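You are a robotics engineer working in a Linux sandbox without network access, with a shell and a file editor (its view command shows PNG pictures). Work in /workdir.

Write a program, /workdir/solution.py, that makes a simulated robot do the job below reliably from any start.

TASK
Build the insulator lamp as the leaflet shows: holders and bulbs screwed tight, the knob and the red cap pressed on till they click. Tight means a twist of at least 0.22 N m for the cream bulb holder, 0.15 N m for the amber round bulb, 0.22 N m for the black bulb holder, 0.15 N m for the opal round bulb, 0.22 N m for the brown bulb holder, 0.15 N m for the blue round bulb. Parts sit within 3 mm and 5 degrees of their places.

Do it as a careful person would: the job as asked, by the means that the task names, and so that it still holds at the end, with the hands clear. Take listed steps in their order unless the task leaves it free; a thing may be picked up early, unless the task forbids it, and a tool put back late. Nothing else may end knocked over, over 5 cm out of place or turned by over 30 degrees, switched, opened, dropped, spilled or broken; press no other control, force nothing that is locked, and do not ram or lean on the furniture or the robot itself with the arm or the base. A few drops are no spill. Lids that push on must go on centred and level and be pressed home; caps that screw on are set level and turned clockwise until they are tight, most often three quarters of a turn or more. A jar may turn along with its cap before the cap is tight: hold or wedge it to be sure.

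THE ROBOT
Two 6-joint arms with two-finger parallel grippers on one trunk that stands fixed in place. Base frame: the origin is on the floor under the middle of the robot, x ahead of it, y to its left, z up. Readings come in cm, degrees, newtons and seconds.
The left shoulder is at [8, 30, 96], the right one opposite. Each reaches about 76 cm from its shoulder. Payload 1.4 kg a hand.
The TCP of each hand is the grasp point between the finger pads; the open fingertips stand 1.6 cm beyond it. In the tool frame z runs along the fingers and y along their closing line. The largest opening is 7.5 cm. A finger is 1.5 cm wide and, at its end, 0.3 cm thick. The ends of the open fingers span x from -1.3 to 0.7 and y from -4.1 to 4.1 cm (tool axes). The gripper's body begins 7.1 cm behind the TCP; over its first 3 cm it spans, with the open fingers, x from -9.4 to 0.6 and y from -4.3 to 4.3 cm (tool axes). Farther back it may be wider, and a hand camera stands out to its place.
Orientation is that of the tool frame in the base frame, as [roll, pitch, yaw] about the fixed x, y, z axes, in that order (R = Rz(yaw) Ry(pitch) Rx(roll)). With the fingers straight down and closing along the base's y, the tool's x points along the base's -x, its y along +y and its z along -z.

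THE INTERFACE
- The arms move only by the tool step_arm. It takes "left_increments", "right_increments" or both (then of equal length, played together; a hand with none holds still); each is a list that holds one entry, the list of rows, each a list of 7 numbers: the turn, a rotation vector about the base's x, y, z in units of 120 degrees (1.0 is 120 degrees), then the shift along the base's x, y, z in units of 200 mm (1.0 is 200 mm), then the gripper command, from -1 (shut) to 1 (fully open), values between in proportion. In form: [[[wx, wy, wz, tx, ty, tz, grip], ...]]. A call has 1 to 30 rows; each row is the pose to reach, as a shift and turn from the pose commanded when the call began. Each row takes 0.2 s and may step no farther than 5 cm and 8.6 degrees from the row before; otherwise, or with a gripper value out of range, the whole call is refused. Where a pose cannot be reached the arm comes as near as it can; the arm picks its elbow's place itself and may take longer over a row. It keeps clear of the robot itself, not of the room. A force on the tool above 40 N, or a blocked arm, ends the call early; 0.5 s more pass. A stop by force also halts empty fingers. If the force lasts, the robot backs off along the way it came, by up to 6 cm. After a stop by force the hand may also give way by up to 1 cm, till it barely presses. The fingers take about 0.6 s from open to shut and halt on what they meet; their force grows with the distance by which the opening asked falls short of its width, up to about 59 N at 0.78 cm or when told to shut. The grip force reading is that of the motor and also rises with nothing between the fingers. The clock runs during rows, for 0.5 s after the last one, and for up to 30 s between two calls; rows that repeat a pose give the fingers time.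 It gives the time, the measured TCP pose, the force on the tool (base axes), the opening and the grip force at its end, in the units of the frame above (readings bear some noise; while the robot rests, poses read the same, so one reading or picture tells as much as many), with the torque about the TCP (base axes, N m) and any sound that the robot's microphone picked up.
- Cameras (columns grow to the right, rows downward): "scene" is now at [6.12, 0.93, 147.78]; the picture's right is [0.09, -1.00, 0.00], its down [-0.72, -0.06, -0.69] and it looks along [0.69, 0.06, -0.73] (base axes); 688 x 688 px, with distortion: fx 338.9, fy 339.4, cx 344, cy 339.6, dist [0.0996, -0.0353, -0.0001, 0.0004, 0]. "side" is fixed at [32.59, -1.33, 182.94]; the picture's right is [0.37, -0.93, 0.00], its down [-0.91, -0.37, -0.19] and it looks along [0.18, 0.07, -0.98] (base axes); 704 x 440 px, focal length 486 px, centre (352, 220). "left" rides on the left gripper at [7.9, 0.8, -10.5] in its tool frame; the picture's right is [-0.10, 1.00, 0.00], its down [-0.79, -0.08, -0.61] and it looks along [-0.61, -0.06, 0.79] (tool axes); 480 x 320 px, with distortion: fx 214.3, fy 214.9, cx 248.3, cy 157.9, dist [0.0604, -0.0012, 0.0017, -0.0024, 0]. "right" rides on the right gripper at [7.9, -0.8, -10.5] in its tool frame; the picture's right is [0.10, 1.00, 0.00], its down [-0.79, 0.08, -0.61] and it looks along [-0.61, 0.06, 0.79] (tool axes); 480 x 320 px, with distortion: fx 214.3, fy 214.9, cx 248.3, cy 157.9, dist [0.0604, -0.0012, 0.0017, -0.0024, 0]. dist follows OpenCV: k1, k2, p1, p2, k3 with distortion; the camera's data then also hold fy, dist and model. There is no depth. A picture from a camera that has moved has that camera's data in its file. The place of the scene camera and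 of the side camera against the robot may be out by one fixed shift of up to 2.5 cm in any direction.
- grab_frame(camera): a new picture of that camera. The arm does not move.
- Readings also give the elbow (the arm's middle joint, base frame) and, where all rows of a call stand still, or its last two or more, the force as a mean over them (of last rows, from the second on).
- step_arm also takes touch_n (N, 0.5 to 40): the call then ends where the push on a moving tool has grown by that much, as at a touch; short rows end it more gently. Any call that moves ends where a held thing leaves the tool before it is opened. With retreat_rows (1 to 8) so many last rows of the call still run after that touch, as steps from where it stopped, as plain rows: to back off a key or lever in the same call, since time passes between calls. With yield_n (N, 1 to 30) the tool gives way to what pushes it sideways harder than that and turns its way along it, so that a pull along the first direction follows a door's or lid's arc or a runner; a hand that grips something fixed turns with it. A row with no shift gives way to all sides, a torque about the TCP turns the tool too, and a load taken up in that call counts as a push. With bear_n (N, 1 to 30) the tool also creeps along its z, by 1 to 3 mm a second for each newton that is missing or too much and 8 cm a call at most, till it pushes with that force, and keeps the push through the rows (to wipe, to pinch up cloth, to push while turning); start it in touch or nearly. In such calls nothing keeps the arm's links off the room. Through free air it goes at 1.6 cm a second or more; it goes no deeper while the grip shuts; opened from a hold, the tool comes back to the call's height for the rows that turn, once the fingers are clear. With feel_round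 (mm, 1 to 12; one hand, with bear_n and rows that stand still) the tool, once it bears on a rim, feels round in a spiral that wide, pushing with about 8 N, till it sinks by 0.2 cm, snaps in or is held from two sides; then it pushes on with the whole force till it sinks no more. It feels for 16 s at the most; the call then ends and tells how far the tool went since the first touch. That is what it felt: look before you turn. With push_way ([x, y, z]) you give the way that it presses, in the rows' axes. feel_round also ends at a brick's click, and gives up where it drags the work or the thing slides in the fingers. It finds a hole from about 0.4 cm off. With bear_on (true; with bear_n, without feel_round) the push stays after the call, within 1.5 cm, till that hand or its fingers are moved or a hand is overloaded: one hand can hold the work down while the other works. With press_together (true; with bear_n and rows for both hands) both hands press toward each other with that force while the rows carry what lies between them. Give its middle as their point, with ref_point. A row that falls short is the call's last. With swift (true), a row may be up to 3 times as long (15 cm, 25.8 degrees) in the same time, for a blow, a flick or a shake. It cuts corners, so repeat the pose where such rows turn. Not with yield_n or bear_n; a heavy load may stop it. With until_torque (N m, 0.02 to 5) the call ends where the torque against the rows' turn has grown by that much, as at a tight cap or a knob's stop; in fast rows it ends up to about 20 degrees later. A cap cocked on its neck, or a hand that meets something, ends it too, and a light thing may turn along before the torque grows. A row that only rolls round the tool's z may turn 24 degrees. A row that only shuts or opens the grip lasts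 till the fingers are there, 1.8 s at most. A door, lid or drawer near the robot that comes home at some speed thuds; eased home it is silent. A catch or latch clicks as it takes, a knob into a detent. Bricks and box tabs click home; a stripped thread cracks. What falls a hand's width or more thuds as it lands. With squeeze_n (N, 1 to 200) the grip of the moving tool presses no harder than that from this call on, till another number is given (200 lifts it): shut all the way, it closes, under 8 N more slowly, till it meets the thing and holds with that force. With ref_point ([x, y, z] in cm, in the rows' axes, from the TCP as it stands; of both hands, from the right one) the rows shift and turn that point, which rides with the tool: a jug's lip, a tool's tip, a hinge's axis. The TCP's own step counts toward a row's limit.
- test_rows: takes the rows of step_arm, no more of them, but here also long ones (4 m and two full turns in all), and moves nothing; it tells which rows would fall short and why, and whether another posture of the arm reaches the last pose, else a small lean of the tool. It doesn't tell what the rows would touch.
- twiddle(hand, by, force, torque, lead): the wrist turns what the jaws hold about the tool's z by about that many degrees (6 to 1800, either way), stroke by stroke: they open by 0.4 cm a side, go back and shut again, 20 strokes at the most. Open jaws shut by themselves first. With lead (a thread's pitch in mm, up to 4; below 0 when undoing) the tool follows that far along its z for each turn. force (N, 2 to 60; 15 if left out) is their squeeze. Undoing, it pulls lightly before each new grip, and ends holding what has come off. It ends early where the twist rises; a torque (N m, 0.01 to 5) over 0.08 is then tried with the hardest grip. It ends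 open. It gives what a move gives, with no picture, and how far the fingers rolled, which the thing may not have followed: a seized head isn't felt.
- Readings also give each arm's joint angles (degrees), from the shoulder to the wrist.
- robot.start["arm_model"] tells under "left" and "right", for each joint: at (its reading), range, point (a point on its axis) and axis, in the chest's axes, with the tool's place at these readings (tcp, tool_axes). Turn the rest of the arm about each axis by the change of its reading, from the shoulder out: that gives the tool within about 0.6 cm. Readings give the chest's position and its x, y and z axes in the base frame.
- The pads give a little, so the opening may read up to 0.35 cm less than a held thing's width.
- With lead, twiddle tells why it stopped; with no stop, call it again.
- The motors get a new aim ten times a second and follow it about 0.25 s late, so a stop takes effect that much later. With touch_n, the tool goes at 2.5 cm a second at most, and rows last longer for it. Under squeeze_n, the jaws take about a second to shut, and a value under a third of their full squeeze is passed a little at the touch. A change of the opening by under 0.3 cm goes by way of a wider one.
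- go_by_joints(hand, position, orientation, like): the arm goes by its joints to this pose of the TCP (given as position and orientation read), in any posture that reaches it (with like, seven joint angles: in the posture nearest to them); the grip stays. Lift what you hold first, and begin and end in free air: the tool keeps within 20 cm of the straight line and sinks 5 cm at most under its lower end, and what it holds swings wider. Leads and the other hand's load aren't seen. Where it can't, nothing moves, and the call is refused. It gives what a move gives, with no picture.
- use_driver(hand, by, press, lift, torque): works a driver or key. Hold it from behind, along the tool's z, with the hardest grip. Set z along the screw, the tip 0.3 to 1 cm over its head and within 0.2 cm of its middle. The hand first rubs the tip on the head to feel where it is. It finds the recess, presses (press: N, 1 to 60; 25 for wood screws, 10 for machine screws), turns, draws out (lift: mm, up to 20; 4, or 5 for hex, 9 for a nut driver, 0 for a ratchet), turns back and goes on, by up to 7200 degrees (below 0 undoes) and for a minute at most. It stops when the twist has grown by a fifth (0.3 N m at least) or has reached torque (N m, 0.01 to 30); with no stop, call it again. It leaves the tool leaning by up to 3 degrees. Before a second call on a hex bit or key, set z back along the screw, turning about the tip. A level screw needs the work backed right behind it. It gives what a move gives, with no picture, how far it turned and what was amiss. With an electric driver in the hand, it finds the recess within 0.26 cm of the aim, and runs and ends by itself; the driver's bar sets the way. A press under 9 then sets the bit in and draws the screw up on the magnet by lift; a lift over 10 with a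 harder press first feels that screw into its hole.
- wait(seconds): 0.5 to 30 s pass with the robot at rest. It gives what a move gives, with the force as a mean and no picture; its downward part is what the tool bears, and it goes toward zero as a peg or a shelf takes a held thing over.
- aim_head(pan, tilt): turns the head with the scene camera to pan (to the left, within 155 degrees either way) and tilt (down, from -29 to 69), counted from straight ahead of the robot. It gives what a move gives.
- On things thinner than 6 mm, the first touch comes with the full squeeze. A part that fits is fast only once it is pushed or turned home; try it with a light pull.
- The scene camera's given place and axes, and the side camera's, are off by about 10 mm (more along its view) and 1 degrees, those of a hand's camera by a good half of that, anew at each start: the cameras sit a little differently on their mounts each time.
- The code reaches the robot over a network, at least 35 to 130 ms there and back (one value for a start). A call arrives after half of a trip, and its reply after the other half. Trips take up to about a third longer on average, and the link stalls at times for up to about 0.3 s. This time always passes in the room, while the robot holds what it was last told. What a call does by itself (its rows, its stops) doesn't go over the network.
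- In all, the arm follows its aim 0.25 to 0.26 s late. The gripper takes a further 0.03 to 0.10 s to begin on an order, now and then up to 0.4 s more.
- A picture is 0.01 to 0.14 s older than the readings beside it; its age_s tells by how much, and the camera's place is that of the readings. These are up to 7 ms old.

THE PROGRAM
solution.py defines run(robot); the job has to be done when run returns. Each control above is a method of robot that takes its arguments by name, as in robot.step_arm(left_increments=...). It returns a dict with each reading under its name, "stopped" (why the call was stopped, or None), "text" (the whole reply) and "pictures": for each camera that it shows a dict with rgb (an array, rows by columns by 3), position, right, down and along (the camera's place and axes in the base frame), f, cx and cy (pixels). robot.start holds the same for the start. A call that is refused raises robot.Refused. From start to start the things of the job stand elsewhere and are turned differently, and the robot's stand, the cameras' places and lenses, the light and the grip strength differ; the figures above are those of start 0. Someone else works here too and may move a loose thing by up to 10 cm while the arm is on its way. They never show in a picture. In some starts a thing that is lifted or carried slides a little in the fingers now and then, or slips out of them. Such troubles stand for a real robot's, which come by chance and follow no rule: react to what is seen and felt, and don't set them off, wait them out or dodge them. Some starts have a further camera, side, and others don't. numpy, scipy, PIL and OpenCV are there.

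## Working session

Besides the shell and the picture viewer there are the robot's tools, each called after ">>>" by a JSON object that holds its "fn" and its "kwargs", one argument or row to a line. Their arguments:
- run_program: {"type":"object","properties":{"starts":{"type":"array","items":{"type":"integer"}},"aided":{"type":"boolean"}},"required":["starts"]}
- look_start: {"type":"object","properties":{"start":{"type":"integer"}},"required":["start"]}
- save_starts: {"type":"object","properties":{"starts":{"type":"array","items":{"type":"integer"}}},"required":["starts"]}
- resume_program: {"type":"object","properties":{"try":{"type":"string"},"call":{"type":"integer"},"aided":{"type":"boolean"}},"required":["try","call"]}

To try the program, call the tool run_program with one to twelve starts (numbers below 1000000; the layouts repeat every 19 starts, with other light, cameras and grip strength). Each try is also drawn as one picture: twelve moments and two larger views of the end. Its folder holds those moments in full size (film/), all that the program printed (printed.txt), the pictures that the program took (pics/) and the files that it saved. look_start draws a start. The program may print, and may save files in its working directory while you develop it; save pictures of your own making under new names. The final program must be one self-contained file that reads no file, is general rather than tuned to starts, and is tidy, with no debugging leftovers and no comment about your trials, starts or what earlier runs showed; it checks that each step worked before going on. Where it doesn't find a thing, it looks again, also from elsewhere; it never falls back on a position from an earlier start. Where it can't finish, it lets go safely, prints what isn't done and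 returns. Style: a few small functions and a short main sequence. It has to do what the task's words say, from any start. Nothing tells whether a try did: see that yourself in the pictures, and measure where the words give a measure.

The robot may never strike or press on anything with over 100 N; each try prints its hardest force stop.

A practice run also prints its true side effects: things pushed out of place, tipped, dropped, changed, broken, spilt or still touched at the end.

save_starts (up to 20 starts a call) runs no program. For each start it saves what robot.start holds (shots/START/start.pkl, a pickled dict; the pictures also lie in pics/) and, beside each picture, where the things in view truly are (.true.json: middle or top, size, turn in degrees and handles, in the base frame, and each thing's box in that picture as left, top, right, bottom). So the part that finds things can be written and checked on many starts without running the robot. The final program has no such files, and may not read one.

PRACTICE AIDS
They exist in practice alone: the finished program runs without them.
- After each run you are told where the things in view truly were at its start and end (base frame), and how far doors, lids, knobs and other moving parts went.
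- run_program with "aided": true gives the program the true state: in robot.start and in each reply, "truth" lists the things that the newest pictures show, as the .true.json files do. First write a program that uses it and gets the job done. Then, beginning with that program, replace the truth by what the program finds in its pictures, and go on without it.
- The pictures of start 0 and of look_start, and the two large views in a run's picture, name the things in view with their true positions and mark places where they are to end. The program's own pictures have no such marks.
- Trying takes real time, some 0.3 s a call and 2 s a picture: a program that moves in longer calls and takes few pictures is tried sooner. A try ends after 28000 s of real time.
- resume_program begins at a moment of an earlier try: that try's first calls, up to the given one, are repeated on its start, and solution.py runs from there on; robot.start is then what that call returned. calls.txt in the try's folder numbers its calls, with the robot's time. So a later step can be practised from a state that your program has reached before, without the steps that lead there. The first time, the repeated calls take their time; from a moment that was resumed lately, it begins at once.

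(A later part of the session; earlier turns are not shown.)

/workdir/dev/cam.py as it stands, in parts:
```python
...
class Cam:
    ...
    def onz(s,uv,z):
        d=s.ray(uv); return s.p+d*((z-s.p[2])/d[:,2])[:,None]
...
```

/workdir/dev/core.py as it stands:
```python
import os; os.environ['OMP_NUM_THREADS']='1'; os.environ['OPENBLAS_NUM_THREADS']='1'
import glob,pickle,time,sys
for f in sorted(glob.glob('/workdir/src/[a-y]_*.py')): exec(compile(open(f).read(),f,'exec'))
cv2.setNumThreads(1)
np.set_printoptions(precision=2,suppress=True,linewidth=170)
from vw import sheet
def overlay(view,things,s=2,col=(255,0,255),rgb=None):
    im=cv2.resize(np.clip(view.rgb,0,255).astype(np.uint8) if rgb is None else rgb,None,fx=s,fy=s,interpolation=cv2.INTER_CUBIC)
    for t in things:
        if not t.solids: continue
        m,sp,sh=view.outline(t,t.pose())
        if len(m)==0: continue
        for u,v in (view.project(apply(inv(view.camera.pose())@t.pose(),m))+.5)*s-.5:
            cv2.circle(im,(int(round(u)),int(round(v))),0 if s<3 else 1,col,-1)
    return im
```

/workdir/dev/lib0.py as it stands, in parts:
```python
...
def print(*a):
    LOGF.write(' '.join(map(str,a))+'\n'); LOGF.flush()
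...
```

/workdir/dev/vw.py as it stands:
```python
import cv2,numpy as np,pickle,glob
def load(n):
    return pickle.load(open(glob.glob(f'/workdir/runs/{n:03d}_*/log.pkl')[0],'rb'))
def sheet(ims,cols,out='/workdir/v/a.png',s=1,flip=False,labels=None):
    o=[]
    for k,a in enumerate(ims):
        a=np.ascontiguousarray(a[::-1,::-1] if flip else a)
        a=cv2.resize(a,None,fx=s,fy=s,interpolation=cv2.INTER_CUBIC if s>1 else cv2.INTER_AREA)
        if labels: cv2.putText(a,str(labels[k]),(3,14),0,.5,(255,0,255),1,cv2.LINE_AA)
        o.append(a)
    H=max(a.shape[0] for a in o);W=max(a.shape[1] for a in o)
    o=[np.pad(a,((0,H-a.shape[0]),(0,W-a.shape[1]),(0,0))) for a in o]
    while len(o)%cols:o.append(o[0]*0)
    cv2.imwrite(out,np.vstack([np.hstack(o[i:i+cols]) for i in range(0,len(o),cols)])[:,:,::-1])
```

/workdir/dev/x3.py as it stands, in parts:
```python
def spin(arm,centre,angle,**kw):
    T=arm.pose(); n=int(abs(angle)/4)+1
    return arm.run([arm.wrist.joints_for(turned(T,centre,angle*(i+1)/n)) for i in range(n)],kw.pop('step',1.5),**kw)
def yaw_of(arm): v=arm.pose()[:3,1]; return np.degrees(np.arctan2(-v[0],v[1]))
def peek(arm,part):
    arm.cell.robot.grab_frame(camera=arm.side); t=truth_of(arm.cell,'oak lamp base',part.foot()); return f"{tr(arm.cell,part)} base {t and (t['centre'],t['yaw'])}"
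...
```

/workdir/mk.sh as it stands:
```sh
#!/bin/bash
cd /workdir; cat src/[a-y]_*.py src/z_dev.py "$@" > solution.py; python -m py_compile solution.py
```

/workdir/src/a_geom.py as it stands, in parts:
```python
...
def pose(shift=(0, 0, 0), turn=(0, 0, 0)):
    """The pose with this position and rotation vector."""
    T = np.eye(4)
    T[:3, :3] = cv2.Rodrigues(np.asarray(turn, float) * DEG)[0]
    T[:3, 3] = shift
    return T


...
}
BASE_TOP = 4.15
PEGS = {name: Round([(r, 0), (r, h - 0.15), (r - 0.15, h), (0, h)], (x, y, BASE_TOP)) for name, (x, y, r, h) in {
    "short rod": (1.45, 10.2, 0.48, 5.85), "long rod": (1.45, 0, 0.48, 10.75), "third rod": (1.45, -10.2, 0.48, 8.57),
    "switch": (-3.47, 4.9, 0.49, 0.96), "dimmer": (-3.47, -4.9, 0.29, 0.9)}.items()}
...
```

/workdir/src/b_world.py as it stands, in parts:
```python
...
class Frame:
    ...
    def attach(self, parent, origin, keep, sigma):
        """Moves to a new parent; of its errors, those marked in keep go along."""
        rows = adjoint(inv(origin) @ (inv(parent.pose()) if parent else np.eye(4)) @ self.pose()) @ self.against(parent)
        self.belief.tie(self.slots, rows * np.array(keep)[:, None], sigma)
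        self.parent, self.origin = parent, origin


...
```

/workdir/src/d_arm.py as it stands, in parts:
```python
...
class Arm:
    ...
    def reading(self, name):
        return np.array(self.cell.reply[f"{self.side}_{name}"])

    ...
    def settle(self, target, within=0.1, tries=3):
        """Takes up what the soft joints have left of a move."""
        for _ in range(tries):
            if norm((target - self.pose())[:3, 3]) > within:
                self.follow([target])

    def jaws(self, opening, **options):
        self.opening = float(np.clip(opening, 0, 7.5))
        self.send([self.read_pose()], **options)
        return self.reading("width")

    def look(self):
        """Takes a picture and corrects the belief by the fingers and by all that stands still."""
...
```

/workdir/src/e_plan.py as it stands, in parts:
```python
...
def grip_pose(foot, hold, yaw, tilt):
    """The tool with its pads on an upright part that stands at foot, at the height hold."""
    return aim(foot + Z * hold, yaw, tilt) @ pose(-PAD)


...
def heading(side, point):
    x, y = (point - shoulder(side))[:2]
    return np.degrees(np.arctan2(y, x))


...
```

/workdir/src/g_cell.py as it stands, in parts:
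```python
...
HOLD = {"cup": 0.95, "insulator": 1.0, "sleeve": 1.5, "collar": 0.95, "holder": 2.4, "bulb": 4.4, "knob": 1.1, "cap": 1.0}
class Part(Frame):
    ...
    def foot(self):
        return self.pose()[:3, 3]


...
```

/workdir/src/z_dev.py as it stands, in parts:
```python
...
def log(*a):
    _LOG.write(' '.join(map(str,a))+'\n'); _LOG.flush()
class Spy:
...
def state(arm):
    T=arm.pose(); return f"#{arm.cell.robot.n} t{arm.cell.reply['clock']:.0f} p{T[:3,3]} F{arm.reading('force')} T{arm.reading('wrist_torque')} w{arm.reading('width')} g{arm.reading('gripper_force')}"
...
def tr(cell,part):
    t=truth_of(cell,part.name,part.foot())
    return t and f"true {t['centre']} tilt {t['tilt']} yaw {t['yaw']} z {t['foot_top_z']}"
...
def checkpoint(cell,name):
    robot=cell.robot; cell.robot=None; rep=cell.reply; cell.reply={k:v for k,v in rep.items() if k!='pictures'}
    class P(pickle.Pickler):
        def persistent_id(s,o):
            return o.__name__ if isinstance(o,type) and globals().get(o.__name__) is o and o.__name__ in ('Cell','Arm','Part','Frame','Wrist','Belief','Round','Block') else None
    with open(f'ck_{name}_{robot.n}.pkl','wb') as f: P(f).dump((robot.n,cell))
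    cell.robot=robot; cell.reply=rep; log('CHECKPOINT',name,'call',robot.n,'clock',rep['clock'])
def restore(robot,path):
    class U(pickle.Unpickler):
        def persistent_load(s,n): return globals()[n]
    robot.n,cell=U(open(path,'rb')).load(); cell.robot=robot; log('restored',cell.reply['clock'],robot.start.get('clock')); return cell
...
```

```bash
cd /workdir/runs/007* && cut -c1-290 dbg.txt && cat printed.txt
```

```text
restored 186.3 186.5
PICK cream bulb holder [ 38.11 -24.3   74.  ] cost 0.18410106933876258 yaw -69.40698454281303 tilt 40
 pre [ 38.11 -24.25  74.  ] 0.632929553676753 true [38.1, -24.3, 76.5] tilt 0 yaw -103.0 z [74.0, 79.0]
 at [-0.19 -0.14 -0.  ]
 at [ 0.11  0.2  -0.02] #191 t196 p[ 37.83 -23.99  77.32] F[ 0.8 -0.8 -0.3] T[-0.03  0.02  0.  ] w5.36 g0.0
 at [0.07 0.14 0.06] 0.7254365221772481
 shut #193 t198 p[ 37.9  -23.85  77.  ] F[-0.5  0.  -0.3] T[ 0.01 -0.02  0.01] w3.72 g54.1
  held q 0.67 moved [-0.05  0.01 -0.08] [-0.19  0.22 -0.  ] centre [ 37.83 -23.95  81.58] axis [ 0.64 -1.21] true [37.8, -24.1, 81.6] tilt 1 yaw -103.0 z [79.0, 84.1] base q None
 up #195 t199 p[ 37.68 -23.6   82.17] F[-1.9  3.1 -0.9] T[-0.04 -0.03 -0.01] w3.72 g53.9
[(-90, 8), (-80, 22), (-70, 35), (-60, 47), (-50, 54), (-40, 59), (-30, 65), (-20, 64), (-10, 62), (0, 61), (10, 62), (20, 64), (30, 65), (40, 59), (50, 54), (60, 47), (70, 35), (80, 22), (90, 8)]
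  held q 0.69 moved [-0.02 -0.01  0.01] [-0.15  0.19 -0.  ] centre [52.29 22.35 90.82] axis [-0.86  0.63] true [52.3, 22.3, 90.9] tilt 1 yaw 3.0 z [88.3, 93.4] base q 0.83
  held q 0.76 moved [-0. -0. -0.] [ 0.    0.12 -0.  ] centre [52.53 23.07 88.37] axis [ 0.09 -0.12] true [52.6, 23.1, 88.4] tilt 1 yaw 3.0 z [85.9, 90.9] base q 0.69
err [0.1  0.07 1.87]
  held q 0.74 moved [-0.  0.  0.] [ 0.02 -0.03  0.  ] centre [52.49 23.13 87.35] axis [ 0.11 -0.24] true [52.5, 23.1, 87.4] tilt 1 yaw 3.0 z [84.9, 89.9] base q 0.56
err [0.05 0.13 0.85]
  held q 0.72 moved [-0.  0. -0.] [ 0.01  0.03 -0.  ] centre [52.27 23.18 86.67] axis [ 0.01 -0.03] true [52.3, 23.2, 86.7] tilt 0 yaw 3.0 z [84.2, 89.2] base q 0.61
err [-0.18  0.17  0.17]
CHECKPOINT holder call 203 clock 208.1
   #204 > stopped in row 4 (left hand): the force on the tool changed by as much as was asked; the commanded pose now lies on the row's line, as far along as the tool got | stopped in row 4 (left hand): the force on the tool changed by as much as was asked; the commanded pose now lies on t
touch [-0.08  0.14 -0.27] #204 t210 p[52.05 22.91 86.8 ] F[-0.4 -0.5 -0.4] T[-0.04  0.01 -0.04] w3.72 g53.7
  held q 0.72 moved [-0.01 -0.   -0.  ] [-0.01 -0.01  0.  ] centre [52.39 23.16 86.31] axis [-0.2 -0. ] true [52.4, 23.2, 86.3] tilt 1 yaw 3.0 z [83.8, 88.9] base q 0.6
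CHECKPOINT touch call 205 clock 209.9
0 yaw 7 [-0.21  0.12 -0.89] #206 t212 p[51.89 23.08 86.19] F[-4.7 -0.9  4.2] T[ 0.18 -0.01  0.06] w3.72 g53.6 true [52.4, 23.0, 85.9] tilt 0 yaw -27.0 z [83.4, 88.4] base ([51.3, 12.7, 81.5], -88.0)
0 yaw -22 [-0.19  0.12 -0.92] #208 t214 p[51.92 23.27 86.15] F[-5.2 -1.1  1.6] T[0.01 0.   0.03] w3.72 g53.5 true [52.4, 23.0, 85.9] tilt 0 yaw -56.0 z [83.4, 88.4] base ([51.3, 12.7, 81.5], -88.0)
0 yaw -52 [-0.11  0.21 -0.91] #210 t216 p[52.1  23.53 86.16] F[-3.1  0.4  3.1] T[0.02 0.06 0.07] w3.72 g53.7 true [52.4, 23.0, 85.9] tilt 0 yaw -86.0 z [83.4, 88.4] base ([51.3, 12.7, 81.5], -88.0)
  back [-0.08  0.01 -0.03] true [52.4, 23.0, 85.9] tilt 0 yaw -85.0 z [83.4, 88.4] base ([51.3, 12.7, 81.5], -88.0)
  shut #216 t223 p[52.07 22.67 85.95] F[-1.2 -0.4 -0.5] T[-0.04  0.03 -0.06] w3.72 g54.0
CHECKPOINT s0 call 216 clock 223.2
1 yaw 8 [-0.12 -0.05 -1.14] #217 t225 p[52.   22.94 85.94] F[-0.2  1.  -0.1] T[-0.25 -0.38  0.06] w3.72 g53.8 true [52.4, 23.0, 85.9] tilt 0 yaw -114.0 z [83.4, 88.4] base ([51.3, 12.7, 81.5], -88.0)
1 yaw -22 [-0.13 -0.08 -1.15] #219 t227 p[52.   23.09 85.93] F[1.3 0.8 0. ] T[-0.22  0.46  0.07] w3.72 g53.5 true [52.4, 23.0, 85.9] tilt 0 yaw -144.0 z [83.4, 88.4] base ([51.3, 12.7, 81.5], -88.0)
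1 yaw -52 [-0.11  0.1  -1.18] #221 t229 p[52.15 23.4  85.9 ] F[ 0.  -0.3  1.4] T[-0.11  0.27  0.06] w3.72 g53.8 true [52.4, 23.0, 85.8] tilt 0 yaw -174.0 z [83.3, 88.3] base ([51.3, 12.7, 81.5], -88.0)
  back [-0.04  0.04  0.02] true [52.4, 23.0, 85.8] tilt 0 yaw -174.0 z [83.3, 88.3] base ([51.3, 12.7, 81.5], -88.0)
  shut #227 t236 p[52.08 22.67 86.11] F[-1.3  2.2  0.8] T[-0.1  -0.04 -0.04] w3.72 g53.8
CHECKPOINT s1 call 227 clock 235.6
2 yaw 8 [-0.08 -0.15 -0.95] #228 t237 p[52.03 22.84 86.13] F[-1.5  1.   1.5] T[-0.39 -0.37  0.04] w3.72 g54.4 true [52.4, 23.0, 85.8] tilt 0 yaw 157.0 z [83.3, 88.3] base ([51.3, 12.7, 81.5], -88.0)
2 yaw -22 [-0.11 -0.13 -0.97] #230 t239 p[52.03 23.04 86.11] F[-0.8  0.8  0.8] T[-0.41  0.01  0.07] w3.72 g53.7 true [52.4, 23.0, 85.8] tilt 0 yaw 127.0 z [83.3, 88.3] base ([51.3, 12.7, 81.5], -88.0)
2 yaw -52 [-0.1  -0.09 -0.98] #232 t241 p[52.15 23.22 86.1 ] F[1.1 0.  0.2] T[-0.25  0.34  0.02] w3.72 g54.2 true [52.4, 23.0, 85.8] tilt 0 yaw 97.0 z [83.3, 88.3] base ([51.3, 12.7, 81.5], -88.0)
  back [-0.01  0.09  0.04] true [52.4, 23.0, 85.8] tilt 0 yaw 97.0 z [83.3, 88.3] base ([51.3, 12.7, 81.5], -88.0)
  shut #239 t249 p[52.07 22.67 86.31] F[-0.6  0.7 -0.1] T[-0.11  0.   -0.04] w3.72 g54.1
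CHECKPOINT s2 call 239 clock 249.2
3 yaw 8 [-0.06 -0.08 -0.72] #240 t251 p[52.03 22.9  86.35] F[3.8 0.2 1.7] T[-0.3   0.45  0.06] w3.72 g53.9 true [52.4, 23.0, 85.8] tilt 0 yaw 69.0 z [83.3, 88.3] base ([51.3, 12.7, 81.5], -88.0)
3 yaw -22 [-0.09 -0.05 -0.79] #242 t253 p[52.03 23.11 86.28] F[3.6 0.5 0.3] T[-0.25  0.59  0.08] w3.72 g54.4 true [52.4, 23.0, 85.8] tilt 0 yaw 39.0 z [83.3, 88.3] base ([51.3, 12.7, 81.5], -88.0)
3 yaw -52 [-0.1  -0.05 -0.81] #244 t255 p[52.13 23.27 86.26] F[ 1.1 -0.3  1.1] T[-0.33  0.49  0.09] w3.72 g54.3 true [52.4, 23.0, 85.8] tilt 0 yaw 10.0 z [83.3, 88.3] base ([51.3, 12.7, 81.5], -88.0)
  back [-0.06  0.06 -0.01] true [52.4, 23.0, 85.8] tilt 0 yaw 9.0 z [83.3, 88.3] base ([51.3, 12.7, 81.5], -88.0)
  shut #252 t263 p[52.07 22.71 86.5 ] F[-0.5 -0.5  0.5] T[0.01 0.1  0.  ] w3.72 g54.3
CHECKPOINT s3 call 252 clock 263.4
4 yaw 8 [-0.09  0.04 -0.57] #253 t265 p[52.02 23.03 86.51] F[ 0.6  0.4 -0.4] T[-0.13 -0.3   0.1 ] w3.72 g53.8 true [52.4, 23.0, 85.8] tilt 0 yaw -19.0 z [83.3, 88.3] base ([51.3, 12.7, 81.5], -88.0)
4 yaw -23 [-0.12 -0.11 -0.65] #255 t267 p[52.02 23.06 86.43] F[ 0.   1.6 -0.2] T[-0.24  0.1   0.04] w3.72 g53.9 true [52.4, 23.0, 85.8] tilt 0 yaw -49.0 z [83.3, 88.3] base ([51.3, 12.7, 81.5], -88.0)
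4 yaw -53 [-0.12 -0.08 -0.63] #257 t269 p[52.15 23.23 86.44] F[-2.   1.1  1.3] T[-0.39 -0.16  0.02] w3.72 g54.4 true [52.4, 23.0, 85.8] tilt 0 yaw -79.0 z [83.3, 88.3] base ([51.3, 12.7, 81.5], -88.0)
  back [0.02 0.05 0.03] true [52.4, 23.0, 85.8] tilt 0 yaw -78.0 z [83.3, 88.3] base ([51.3, 12.7, 81.5], -88.0)
  shut #263 t276 p[52.01 22.66 86.79] F[-0.4 -0.1  0.3] T[-0.01  0.03 -0.02] w3.72 g54.1
CHECKPOINT s4 call 263 clock 276.1
5 yaw 8 [-0.16 -0.04 -0.33] #264 t278 p[51.95 22.93 86.75] F[-1.6  0.7  2.2] T[-0.3  -0.33  0.03] w3.72 g53.9 true [52.4, 23.0, 85.8] tilt 0 yaw -106.0 z [83.3, 88.3] base ([51.3, 12.7, 81.5], -88.0)
5 yaw -22 [-0.17 -0.09 -0.31] #266 t280 p[51.96 23.07 86.76] F[0.7 0.6 0.1] T[-0.45 -0.03  0.01] w3.72 g54.0 true [52.4, 23.0, 85.8] tilt 0 yaw -136.0 z [83.3, 88.3] base ([51.3, 12.7, 81.5], -88.0)
5 yaw -52 [-0.15 -0.03 -0.34] #268 t282 p[52.08 23.28 86.73] F[-1.5  0.5  0.6] T[-0.32  0.19  0.07] w3.72 g53.6 true [52.4, 23.0, 85.7] tilt 0 yaw -165.0 z [83.2, 88.3] base ([51.3, 12.7, 81.5], -88.0)
  back [ 0.11 -0.05  0.17] true [52.4, 23.0, 85.7] tilt 0 yaw -166.0 z [83.2, 88.2] base ([51.3, 12.7, 81.5], -88.0)
  shut #276 t290 p[51.98 22.82 86.85] F[ 2.9 -1.2 -0.4] T[0.05 0.08 0.02] w3.68 g54.2
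CHECKPOINT s5 call 276 clock 290.2
6 yaw 8 [-0.25 -0.   -0.29] #277 t292 p[51.88 22.97 86.79] F[-1.7 -0.3  1.4] T[-0.21 -0.44  0.06] w3.68 g53.9 true [52.4, 23.0, 85.7] tilt 0 yaw 165.0 z [83.2, 88.2] base ([51.3, 12.7, 81.5], -88.0)
6 yaw -23 [-0.25  0.03 -0.33] #279 t294 p[51.89 23.18 86.75] F[ 0.5 -0.9 -0.7] T[-0.24  0.03  0.06] w3.68 g54.3 true [52.4, 23.0, 85.7] tilt 0 yaw 135.0 z [83.2, 88.2] base ([51.3, 12.7, 81.5], -88.0)
6 yaw -52 [-0.22  0.09 -0.3 ] #281 t296 p[52.03 23.38 86.77] F[ 2.4  0.1 -0.3] T[-0.25  0.51  0.02] w3.68 g54.0 true [52.4, 23.0, 85.7] tilt 0 yaw 105.0 z [83.2, 88.2] base ([51.3, 12.7, 81.5], -88.0)
  back [-0.01 -0.02 -0.01] true [52.4, 23.0, 85.7] tilt 0 yaw 105.0 z [83.2, 88.2] base ([51.3, 12.7, 81.5], -88.0)
  shut #287 t303 p[52.07 22.67 86.95] F[-1.1  0.5  0.8] T[-0.06  0.06  0.01] w3.68 g53.4
CHECKPOINT s6 call 287 clock 303.1
7 yaw 8 [-0.04 -0.04 -0.1 ] #288 t305 p[52.07 22.95 86.98] F[-2.6  1.1  1.6] T[-0.38 -0.44  0.06] w3.68 g53.9 true [52.4, 23.0, 85.7] tilt 0 yaw 77.0 z [83.2, 88.2] base ([51.3, 12.7, 81.5], -88.0)
7 yaw -23 [-0.07 -0.05 -0.15] #290 t307 p[52.06 23.12 86.92] F[-1.7  1.7 -0.2] T[-0.46 -0.2   0.03] w3.68 g54.0 true [52.4, 23.0, 85.7] tilt 0 yaw 46.0 z [83.2, 88.2] base ([51.3, 12.7, 81.5], -88.0)
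7 yaw -52 [-0.09  0.01 -0.15] #292 t309 p[52.15 23.32 86.92] F[-1.6  0.8  1.8] T[-0.16  0.31  0.1 ] w3.68 g53.8 true [52.4, 23.0, 85.7] tilt 0 yaw 17.0 z [83.2, 88.2] base ([51.3, 12.7, 81.5], -88.0)
  back [ 0.07 -0.03  0.21] true [52.4, 23.0, 85.7] tilt 0 yaw 15.0 z [83.2, 88.2] base ([51.3, 12.7, 81.5], -88.0)
  shut #300 t317 p[51.96 22.65 86.99] F[ 1.3 -0.5 -0.3] T[-0.05  0.03 -0.02] w3.68 g54.3
CHECKPOINT s7 call 300 clock 317.3
8 yaw 8 [-0.26 -0.05 -0.11] #301 t319 p[51.87 22.92 86.97] F[-2.   0.2 -0.1] T[-0.34 -0.23  0.03] w3.68 g53.9 true [52.4, 23.0, 85.7] tilt 0 yaw -13.0 z [83.2, 88.2] base ([51.3, 12.7, 81.5], -88.0)
8 yaw -22 [-0.28  0.07 -0.13] #303 t321 p[51.89 23.22 86.95] F[ 1.1  1.2 -0.3] T[-0.2   0.31  0.  ] w3.68 g53.8 true [52.4, 23.0, 85.7] tilt 0 yaw -43.0 z [83.2, 88.2] base ([51.3, 12.7, 81.5], -88.0)
8 yaw -53 [-0.19  0.16 -0.06] #305 t323 p[52.08 23.43 87.02] F[ 1.4  0.9 -0.1] T[-0.18  0.08  0.08] w3.68 g54.7 true [52.4, 23.0, 85.7] tilt 0 yaw -73.0 z [83.2, 88.2] base ([51.3, 12.7, 81.5], -88.0)
  back [ 0.05 -0.03  0.12] true [52.4, 23.0, 85.7] tilt 0 yaw -73.0 z [83.2, 88.2] base ([51.3, 12.7, 81.5], -88.0)
  shut #313 t332 p[52.07 22.76 87.1 ] F[ 1.  -0.5  0.3] T[0.01 0.21 0.06] w3.68 g53.6
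CHECKPOINT s8 call 313 clock 331.8
```

```bash
cd /workdir && cat > dev/x4.py <<'EOF'
def run(robot):
    robot=Spy(robot)
    try:
        cell=restore(robot,'/workdir/runs/007_start17/ck_s8_313.pkl'); L,R=cell.arms; peg='short rod'
        part=L.held; L.jaws(4.8); L.held=None
        part.attach(cell.base,pose(PEGS[peg].at*[1,1,0]+Z*9.2),[0]*6,[.02,.02,.1,0,0,0])
        h=heading('left',part.foot()); hold=HOLD['holder']; tight=False
        for stroke in range(12):
            G=grip_pose(part.foot(),hold,h+60,40); spin(L,part.foot(),h+60-yaw_of(L),step=3); L.settle(G); v=L.look(); log('  back',(G-L.pose())[:3,3],part.origin[:3,3],v.fits[part].quality,tr(cell,part)); L.jaws(0); log('  shut',state(L))
            checkpoint(cell,f's{stroke}')
            while yaw_of(L)>h-55:
                fine=abs(L.reading('wrist_torque')[2])>.12 or tight
                spin(L,part.foot(),-6 if fine else -20); log(stroke,'yaw %.0f'%yaw_of(L),state(L),peek(L,part))
                tight|=L.reading('wrist_torque')[2]>.16
                if abs(L.reading('wrist_torque')[2])>1.3: raise Exception('tight')
            L.jaws(4.8)
            if tight and stroke>0 and 'once' in vars(part): break
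            if tight: part.once=1
    except Exception: log(traceback.format_exc())
EOF
sed -i '/^def run(robot):/,$d' dev/x3.py; cat dev/x3.py >> dev/x1.py; ./mk.sh dev/x1.py dev/x4.py
```

```text
(no output)
```

>>> {"fn": "resume_program", "kwargs": {
  "try": "007_start17",
  "call": 313,
  "aided": true
}}

```text
start 17: the program ran to its end; ended at 460 s after 138 calls; force stops 0; side effects: il holder is still touched; picture: runs/008_start17/film.png
truly, at the start (base frame, cm): oak lamp base middle [51.3, 12.7, 81.5], turned -88.0 degrees; brass cup middle [37.5, 28.6, 74.6], turned 172.0 degrees; brown insulator middle [37.7, 43.2, 75.8], turned 106.0 degrees; brass cup middle [28.8, 33.0, 74.6], turned 94.0 degrees; white insulator middle [47.0, 33.3, 75.8], turned -25.0 degrees; steel collar middle [31.2, -15.6, 74.7], turned 165.0 degrees; green insulator middle [40.3, 15.1, 75.8], turned -137.0 degrees; brass cup middle [31.5, 21.0, 74.6], turned 37.0 degrees; copper sleeve middle [33.0, 10.1, 75.4], turned 125.0 degrees; white insulator middle [52.4, 45.2, 75.8], turned -91.0 degrees; cream bulb holder middle [38.1, -24.3, 76.5], turned -103.0 degrees; amber round bulb middle [29.5, -25.7, 77.8], turned -175.0 degrees; black bulb holder middle [45.3, -38.8, 76.5], turned 179.0 degrees; opal round bulb middle [50.8, -26.6, 77.8], turned 135.0 degrees; brown bulb holder middle [23.9, -5.2, 76.5], turned 97.0 degrees; blue round bulb middle [58.2, -11.6, 77.8], turned 108.0 degrees
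truly, at the end (base frame, cm): oak lamp base middle [51.3, 12.7, 81.5], turned -88.0 degrees; brass cup middle [52.5, 23.0, 78.8], turned 158.0 degrees; brown insulator middle [52.5, 23.0, 81.2], turned 73.0 degrees; brass cup middle [28.8, 33.0, 74.6], turned 94.0 degrees; white insulator middle [47.0, 33.3, 75.8], turned -25.0 degrees; steel collar middle [31.2, -15.6, 74.7], turned 165.0 degrees; green insulator middle [40.3, 15.1, 75.8], turned -137.0 degrees; brass cup middle [31.5, 21.0, 74.6], turned 37.0 degrees; copper sleeve middle [33.0, 10.1, 75.4], turned 125.0 degrees; white insulator middle [52.4, 45.2, 75.8], turned -91.0 degrees; cream bulb holder middle [52.4, 23.0, 85.5], turned -65.0 degrees; amber round bulb middle [29.5, -25.7, 77.8], turned -175.0 degrees; black bulb holder middle [45.3, -38.8, 76.5], turned 179.0 degrees; opal round bulb middle [50.8, -26.6, 77.8], turned 135.0 degrees; brown bulb holder middle [23.9, -5.2, 76.5], turned 97.0 degrees; blue round bulb middle [58.2, -11.6, 77.8], turned 108.0 degrees
```

```bash
cd /workdir/runs/008* && cut -c1-230 dbg.txt | sed -e 's/ w3.72//; s/tilt 0 //; s/base (\[51.3, 12.7, 81.5\], -88.0)//; s/true .52.4, 23.0, ....\]//' && cat printed.txt; tail -2 ../007*/calls.txt
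```

```text
restored 331.8 331.8
  back [-0.04 -0.03 -0.02] [ 1.45 10.19  9.13] 0.7398657262818703  yaw -73.0 z [83.2, 88.2]
  shut #320 t339 p[52.22 22.63 86.46] F[-0.4  0.3  0.7] T[-0.05  0.08  0.03] g54.6
CHECKPOINT s0 call 320 clock 338.6
0 yaw 32 #321 t340 p[52.08 22.84 86.38] F[0.7 0.4 2.1] T[-0.33  0.03 -0.01] g54.6  yaw -93.0 z [83.2, 88.2] 
0 yaw 13 #323 t342 p[52.03 22.94 86.34] F[-1.5  0.7  1. ] T[-0.32 -0.48  0.1 ] g53.9  yaw -112.0 z [83.2, 88.2] 
0 yaw -8 #325 t343 p[52.   23.07 86.33] F[-2.1  0.4  2. ] T[-0.25 -0.49  0.06] g54.0  yaw -132.0 z [83.2, 88.2] 
0 yaw -27 #327 t345 p[52.05 23.37 86.33] F[-0.1  0.4 -0.3] T[-0.08  0.32  0.1 ] g53.7  yaw -152.0 z [83.2, 88.2] 
0 yaw -48 #329 t346 p[52.13 23.43 86.33] F[-2.   0.8 -0.1] T[-0.18 -0.08  0.07] g54.1  yaw -172.0 z [83.1, 88.1] 
0 yaw -69 #331 t348 p[52.27 23.45 86.32] F[-2.6  0.   0.1] T[-0.32 -0.24  0.06] g53.3  yaw 167.0 z [83.1, 88.1] 
  back [ 0.09 -0.08  0.13] [ 1.44 10.19  9.13] 0.7223245958637154  yaw 167.0 z [83.1, 88.1]
  shut #339 t358 p[52.15 22.65 86.23] F[1.2 0.6 0.2] T[-0.01  0.16  0.04] g53.8
CHECKPOINT s1 call 339 clock 357.9
1 yaw 32 #340 t359 p[52.04 22.74 86.19] F[1.6 0.2 0.4] T[-0.15  0.03  0.07] g53.3  yaw 147.0 z [83.1, 88.1] 
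1 yaw 13 #342 t361 p[51.98 23.   86.16] F[ 1.5 -0.6  0.2] T[-0.17 -0.09  0.06] g54.0  yaw 128.0 z [83.1, 88.1] 
1 yaw -8 #344 t362 p[51.98 23.16 86.14] F[ 3.  -0.8 -0.9] T[-0.16  0.38  0.03] g54.0  yaw 108.0 z [83.1, 88.1] 
1 yaw -28 #346 t364 p[51.98 23.26 86.11] F[-0.5  0.5  0.3] T[-0.32 -0.04  0.01] g53.8  yaw 88.0 z [83.1, 88.1] 
1 yaw -47 #348 t366 p[52.1 23.4 86.1] F[0.9 0.9 0.4] T[-0.28  0.32  0.06] g54.4  yaw 68.0 z [83.1, 88.1] 
1 yaw -67 #350 t367 p[52.27 23.65 86.11] F[-1.5 -0.4  0.5] T[-0.3   0.28  0.05] g53.6  yaw 48.0 z [83.1, 88.1] 
  back [-0.03  0.05 -0.12] [ 1.44 10.19  9.12] 0.7245563936236048  yaw 48.0 z [83.1, 88.1]
  shut #356 t376 p[52.17 22.57 86.51] F[-0.9  0.4 -0.7] T[-0.09 -0.09  0.03] g53.8
CHECKPOINT s2 call 356 clock 375.6
2 yaw 32 #357 t377 p[52.05 22.78 86.46] F[0.9 0.  1.5] T[-0.21  0.16  0.01] g53.9  yaw 29.0 z [83.1, 88.1] 
2 yaw 13 #359 t379 p[51.99 22.88 86.4 ] F[-1.2  0.2  0.7] T[-0.28 -0.21  0.04] g53.2  yaw 10.0 z [83.1, 88.1] 
2 yaw -8 #361 t380 p[51.97 23.09 86.41] F[-2.5  1.4  1.2] T[-0.19 -0.43  0.08] g53.9  yaw -11.0 z [83.1, 88.1] 
2 yaw -28 #363 t382 p[51.99 23.23 86.43] F[1.  0.2 0.8] T[-0.12  0.21  0.  ] g53.8  yaw -31.0 z [83.1, 88.1] 
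2 yaw -48 #365 t383 p[52.14 23.53 86.39] F[-2.9  1.   0.5] T[-0.26 -0.25  0.09] g54.4  yaw -51.0 z [83.1, 88.1] 
2 yaw -68 #367 t385 p[52.27 23.44 86.39] F[-3.4  1.   0.3] T[-0.34 -0.23  0.04] g53.8  yaw -71.0 z [83.1, 88.1] 
  back [ 0.02 -0.05 -0.12] [ 1.44 10.19  9.11] 0.7396458141755549  yaw -71.0 z [83.1, 88.1]
  shut #372 t392 p[52.22 22.64 86.52] F[-0.7  0.4  0.5] T[-0.07  0.04  0.01] g54.1
CHECKPOINT s3 call 372 clock 392.2
3 yaw 32 #373 t394 p[52.13 22.75 86.48] F[0.8 1.  2.7] T[-0.42  0.08 -0.01] g54.4  yaw -90.0 z [83.1, 88.1] 
3 yaw 12 #375 t395 p[52.06 22.86 86.48] F[-0.1  2.7  1.7] T[-0.41  0.03 -0.01] g53.9  yaw -110.0 z [83.1, 88.1] 
3 yaw -8 #377 t397 p[52.04 23.04 86.44] F[-4.5  2.4  3.3] T[-0.48 -0.45  0.07] g53.8  yaw -130.0 z [83.1, 88.1] 
3 yaw -27 #379 t398 p[52.08 23.34 86.45] F[ 2.6  0.6 -0.2] T[-0.26  0.43  0.12] g54.0  yaw -149.0 z [83.1, 88.1] 
3 yaw -48 #381 t400 p[52.16 23.31 86.43] F[1.1 0.6 0.3] T[-0.34  0.41  0.07] g53.6  yaw -169.0 z [83.0, 88.0] 
3 yaw -67 #383 t402 p[52.26 23.37 86.41] F[-1.5  1.2 -0.1] T[-0.56  0.17  0.09] g53.6  yaw 171.0 z [83.0, 88.0] 
  back [-0.   -0.01 -0.18] [ 1.43 10.18  9.1 ] 0.7045643673288462  yaw 171.0 z [83.0, 88.0]
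  shut #388 t409 p[52.14 22.52 86.54] F[-0.8 -0.1  1.6] T[ 0.06 -0.07 -0.06] g54.0
CHECKPOINT s4 call 388 clock 409.1
4 yaw 32 #389 t411 p[52.07 22.83 86.46] F[-1.  -0.8  1.9] T[-0.26 -0.26  0.07] g54.1  yaw 152.0 z [83.0, 88.0] 
4 yaw 12 #391 t412 p[52.02 22.92 86.43] F[-3.6 -0.2  0.8] T[-0.37 -0.69  0.06] g53.6  yaw 132.0 z [83.0, 88.0] 
4 yaw -8 #393 t414 p[51.97 23.   86.43] F[-1.4  0.5  1. ] T[-0.22 -0.07  0.  ] g54.2  yaw 112.0 z [83.0, 88.0] 
4 yaw -28 #395 t415 p[52.01 23.25 86.43] F[2.6 0.8 0.6] T[-0.2   0.5   0.03] g54.0  yaw 92.0 z [83.0, 88.0] 
4 yaw -48 #397 t417 p[52.13 23.39 86.41] F[-2.3  1.1 -0.7] T[-0.33 -0.02  0.09] g53.9  yaw 72.0 z [83.0, 88.0] 
4 yaw -68 #399 t418 p[52.29 23.45 86.45] F[-0.9  1.7 -0.6] T[-0.48  0.02  0.07] g53.9  yaw 52.0 z [83.0, 88.0] 
  back [ 0.03 -0.14 -0.1 ] [ 1.43 10.18  9.09] 0.7217526148277289  yaw 53.0 z [83.0, 88.0]
  shut #404 t426 p[52.16 22.59 86.4 ] F[1.2 0.2 0.7] T[-0.16  0.12  0.03] g54.0
CHECKPOINT s5 call 404 clock 425.7
5 yaw 32 #405 t427 p[52.15 22.81 86.37] F[ 2.  -0.3  2. ] T[-0.29  0.26 -0.03] g54.0  yaw 34.0 z [83.0, 88.0] 
5 yaw 12 #407 t429 p[52.07 22.91 86.38] F[ 1.4 -0.2  1.2] T[-0.3   0.26  0.02] g54.0  yaw 14.0 z [83.0, 88.0] 
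5 yaw -7 #409 t430 p[52.07 23.05 86.35] F[1.4 0.5 0.3] T[-0.24  0.13  0.1 ] g54.0  yaw -5.0 z [83.0, 88.0] 
5 yaw -27 #411 t432 p[52.1  23.14 86.3 ] F[0.4 0.5 0.5] T[-0.24  0.19  0.39] g54.1  yaw -24.0 z [83.0, 88.0] 
5 yaw -32 #413 t433 p[52.12 23.19 86.32] F[0.  0.  0.5] T[-0.3   0.37  0.16] g54.1  yaw -30.0 z [83.0, 88.0] 
5 yaw -37 #415 t434 p[52.13 23.36 86.33] F[ 0.7 -0.6  0.3] T[-0.23  0.21  0.35] g54.0  yaw -35.0 z [83.0, 88.0] 
5 yaw -43 #417 t435 p[52.18 23.43 86.35] F[ 0.4 -0.6  0.3] T[-0.12  0.09  0.48] g53.9  yaw -41.0 z [83.0, 88.0] 
5 yaw -49 #419 t436 p[52.23 23.5  86.33] F[-2.2 -1.2  1.1] T[0.17 0.06 0.66] g54.0  yaw -46.0 z [83.0, 88.0] 
5 yaw -55 #421 t438 p[52.27 23.52 86.34] F[-0.2 -2.3  0.5] T[0.22 0.25 0.71] g54.2  yaw -51.0 z [83.0, 88.0] 
5 yaw -62 #423 t439 p[52.35 23.44 86.36] F[-1.4 -1.9 -0.9] T[ 0.11 -0.03  0.66] w3.68 g54.4  yaw -53.0 z [83.0, 88.0] 
5 yaw -68 #425 t440 p[52.44 23.32 86.34] F[-1.4 -3.  -0.5] T[ 0.09 -0.21  0.74] w3.64 g53.8  yaw -53.0 z [83.0, 88.0] 
  back [0.11 0.02 0.28] [ 1.43 10.18  9.09] 0.7335864761032994  yaw -53.0 z [83.0, 88.0]
  shut #433 t450 p[52.09 22.55 86.03] F[-1.5  1.7 -0.2] T[-0.19 -0.23 -0.07] w3.68 g53.5
CHECKPOINT s6 call 433 clock 449.7
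6 yaw 48 #434 t450 p[52.14 22.74 85.98] F[ 1.6 -2.7  0. ] T[0.36 0.3  0.77] w3.68 g53.8  yaw -55.0 z [83.0, 88.0] 
6 yaw 43 #436 t452 p[52.12 22.77 85.95] F[ 2.5 -3.6  0. ] T[0.29 0.26 0.97] w3.68 g53.8  yaw -59.0 z [83.0, 88.0] 
6 yaw 38 #438 t452 p[52.11 22.84 85.93] F[ 2.1 -3.8  0.4] T[0.32 0.36 1.3 ] w3.68 g54.3  yaw -63.0 z [83.0, 88.0] 
6 yaw 32 #440 t454 p[52.19 22.78 85.89] F[-0.1 -1.2  0.1] T[0.03 0.09 1.13] g53.9  yaw -63.0 z [83.0, 88.0] 
6 yaw 27 #442 t455 p[52.33 23.   85.89] F[ 3.1 -2.  -0.1] T[0.12 0.17 1.09] g54.6  yaw -63.0 z [83.0, 88.0] 
6 yaw 21 #444 t456 p[52.52 23.04 85.92] F[ 3.  -2.2  0. ] T[0.   0.17 1.02] g54.2  yaw -64.0 z [83.0, 88.0] 
6 yaw 14 #446 t457 p[52.68 22.92 85.94] F[ 5.1 -2.   0.3] T[ 0.07 -0.01  0.61] w3.64 g51.9  yaw -64.0 z [83.0, 88.0] 
6 yaw 10 #448 t458 p[52.79 23.16 85.94] F[ 3.5 -2.6 -0.6] T[0.3  0.1  1.16] w3.6 g51.4  yaw -64.0 z [83.0, 88.0] 
6 yaw 5 #450 t460 p[52.89 23.2  85.97] F[ 8.3 -3.2  0.3] T[0.32 0.38 1.55] w3.64 g52.2  yaw -65.0 z [83.0, 88.0] 
Traceback (most recent call last):
  File "solution.py", line 844, in run
    if abs(L.reading('wrist_torque')[2])>1.3: raise Exception('tight')
                                              ^^^^^^^^^^^^^^^^^^^^^^^^
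Exception: tight

312 330.2 s grab_frame
313 331.8 s step_arm
```

```bash
cd /workdir
cd dev && cat > u3.py <<'EOF'
from core import *
import json
from PIL import Image
f=sorted(glob.glob('../runs/006_start17/pics/*scene.png'))[-1]; print(f)
pic=json.load(open(f[:-3]+'json')); print(pic); 
im=np.array(Image.open(f).convert('RGB'))
sheet([im[300:560,160:560]],1,s=4)
EOF
python u3.py
```

```text
../runs/006_start17/pics/004_scene.png
{'position': [3.81, 0.67, 145.28], 'right': [0.0795, -0.9968, 0.0], 'down': [-0.8747, -0.0697, -0.4796], 'along': [0.4781, 0.0381, -0.8775], 'f': 287.9, 'cx': 344.0, 'cy': 339.6, 'fy': 288.4, 'dist': [0.0996, -0.0353, -0.0001, 0.0004, 0], 'model': 'radial', 'age_s': 0.031}
```

View /workdir/v/a.png

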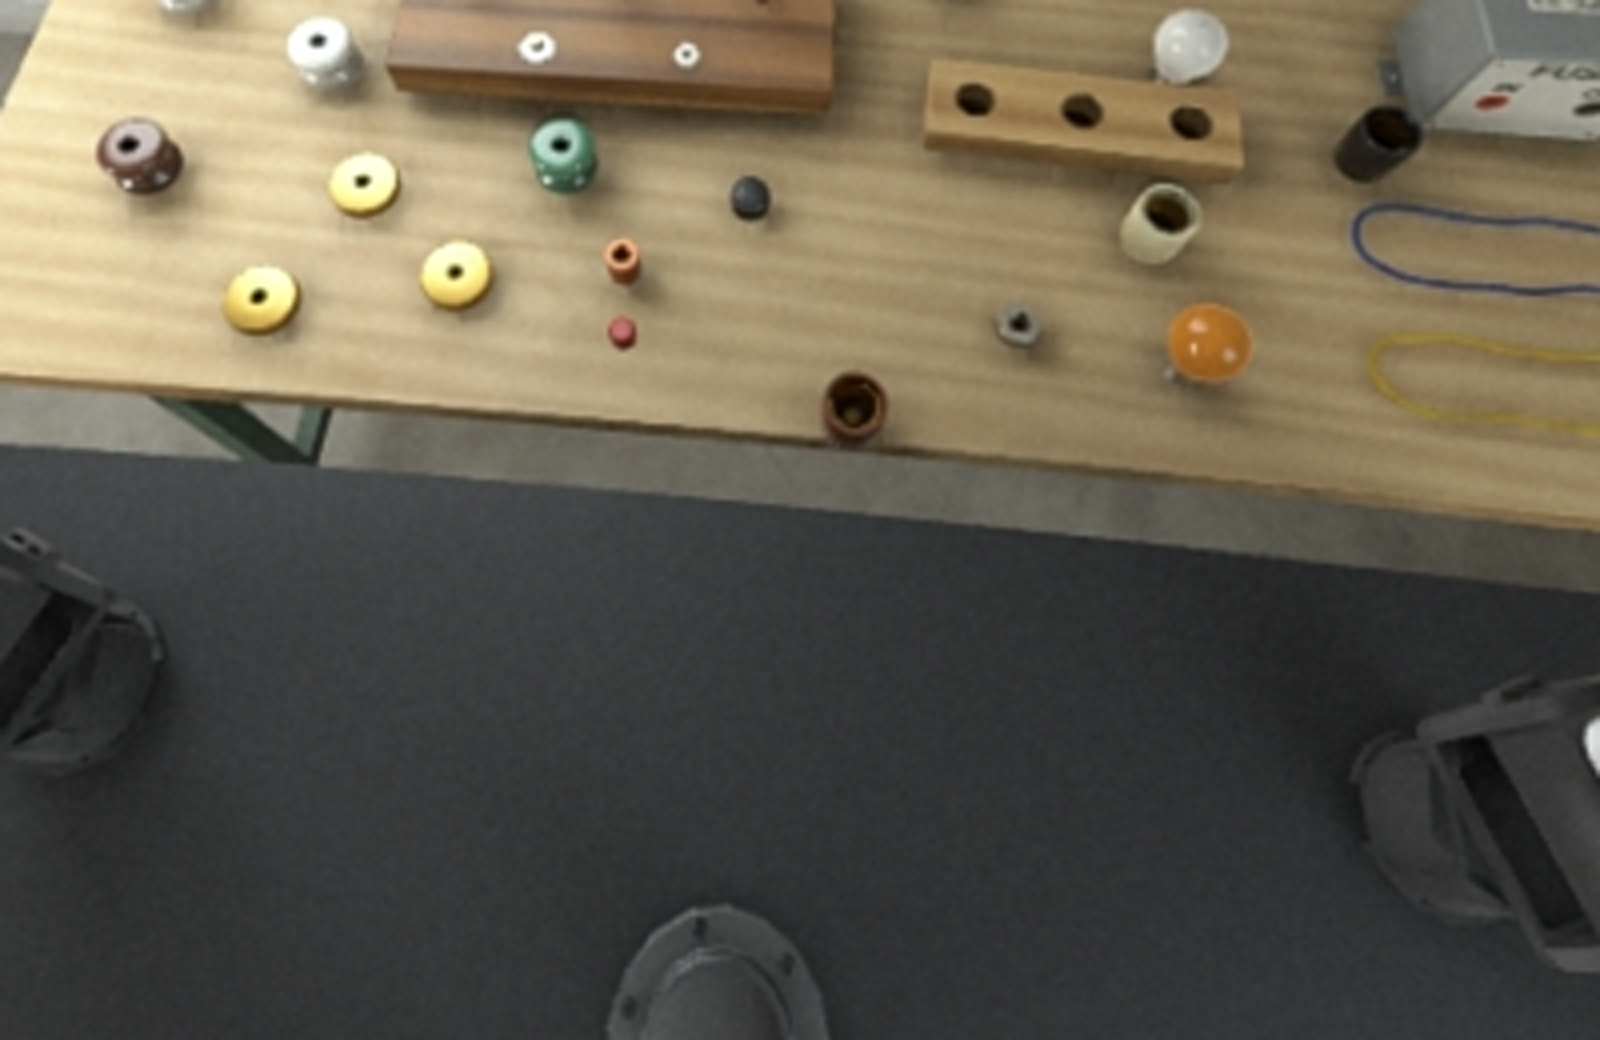

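```bash
cd /workdir/dev && cat > u3.py <<'EOF'
from core import *
import json
from cam import Cam
pic=json.load(open('../runs/006_start17/pics/004_scene.json')); pic['rgb']=0; c=Cam(pic)
f=lambda u,v,z:c.onz([[u/4+160-.375,v/4+300-.375]],z)[0]
d=np.array([33,10.1,75.4])-f(622,261,75.4); print(d,f(750,198,74.9)+d,f(622,332,74.7)+d)
EOF
python u3.py; cd ..; sed -i 's/^BASE_TOP = 4.15/BASE_TOP = 4.2/; s/0.48, 5.85/0.48, 5.8/; s/0.48, 10.75/0.48, 10.7/; s/0.48, 8.57/0.48, 8.55/' src/a_geom.py
```

```text
[-0.72 -0.59  0.  ] [38.54  2.05 74.9 ] [28.38  9.56 74.7 ]
```

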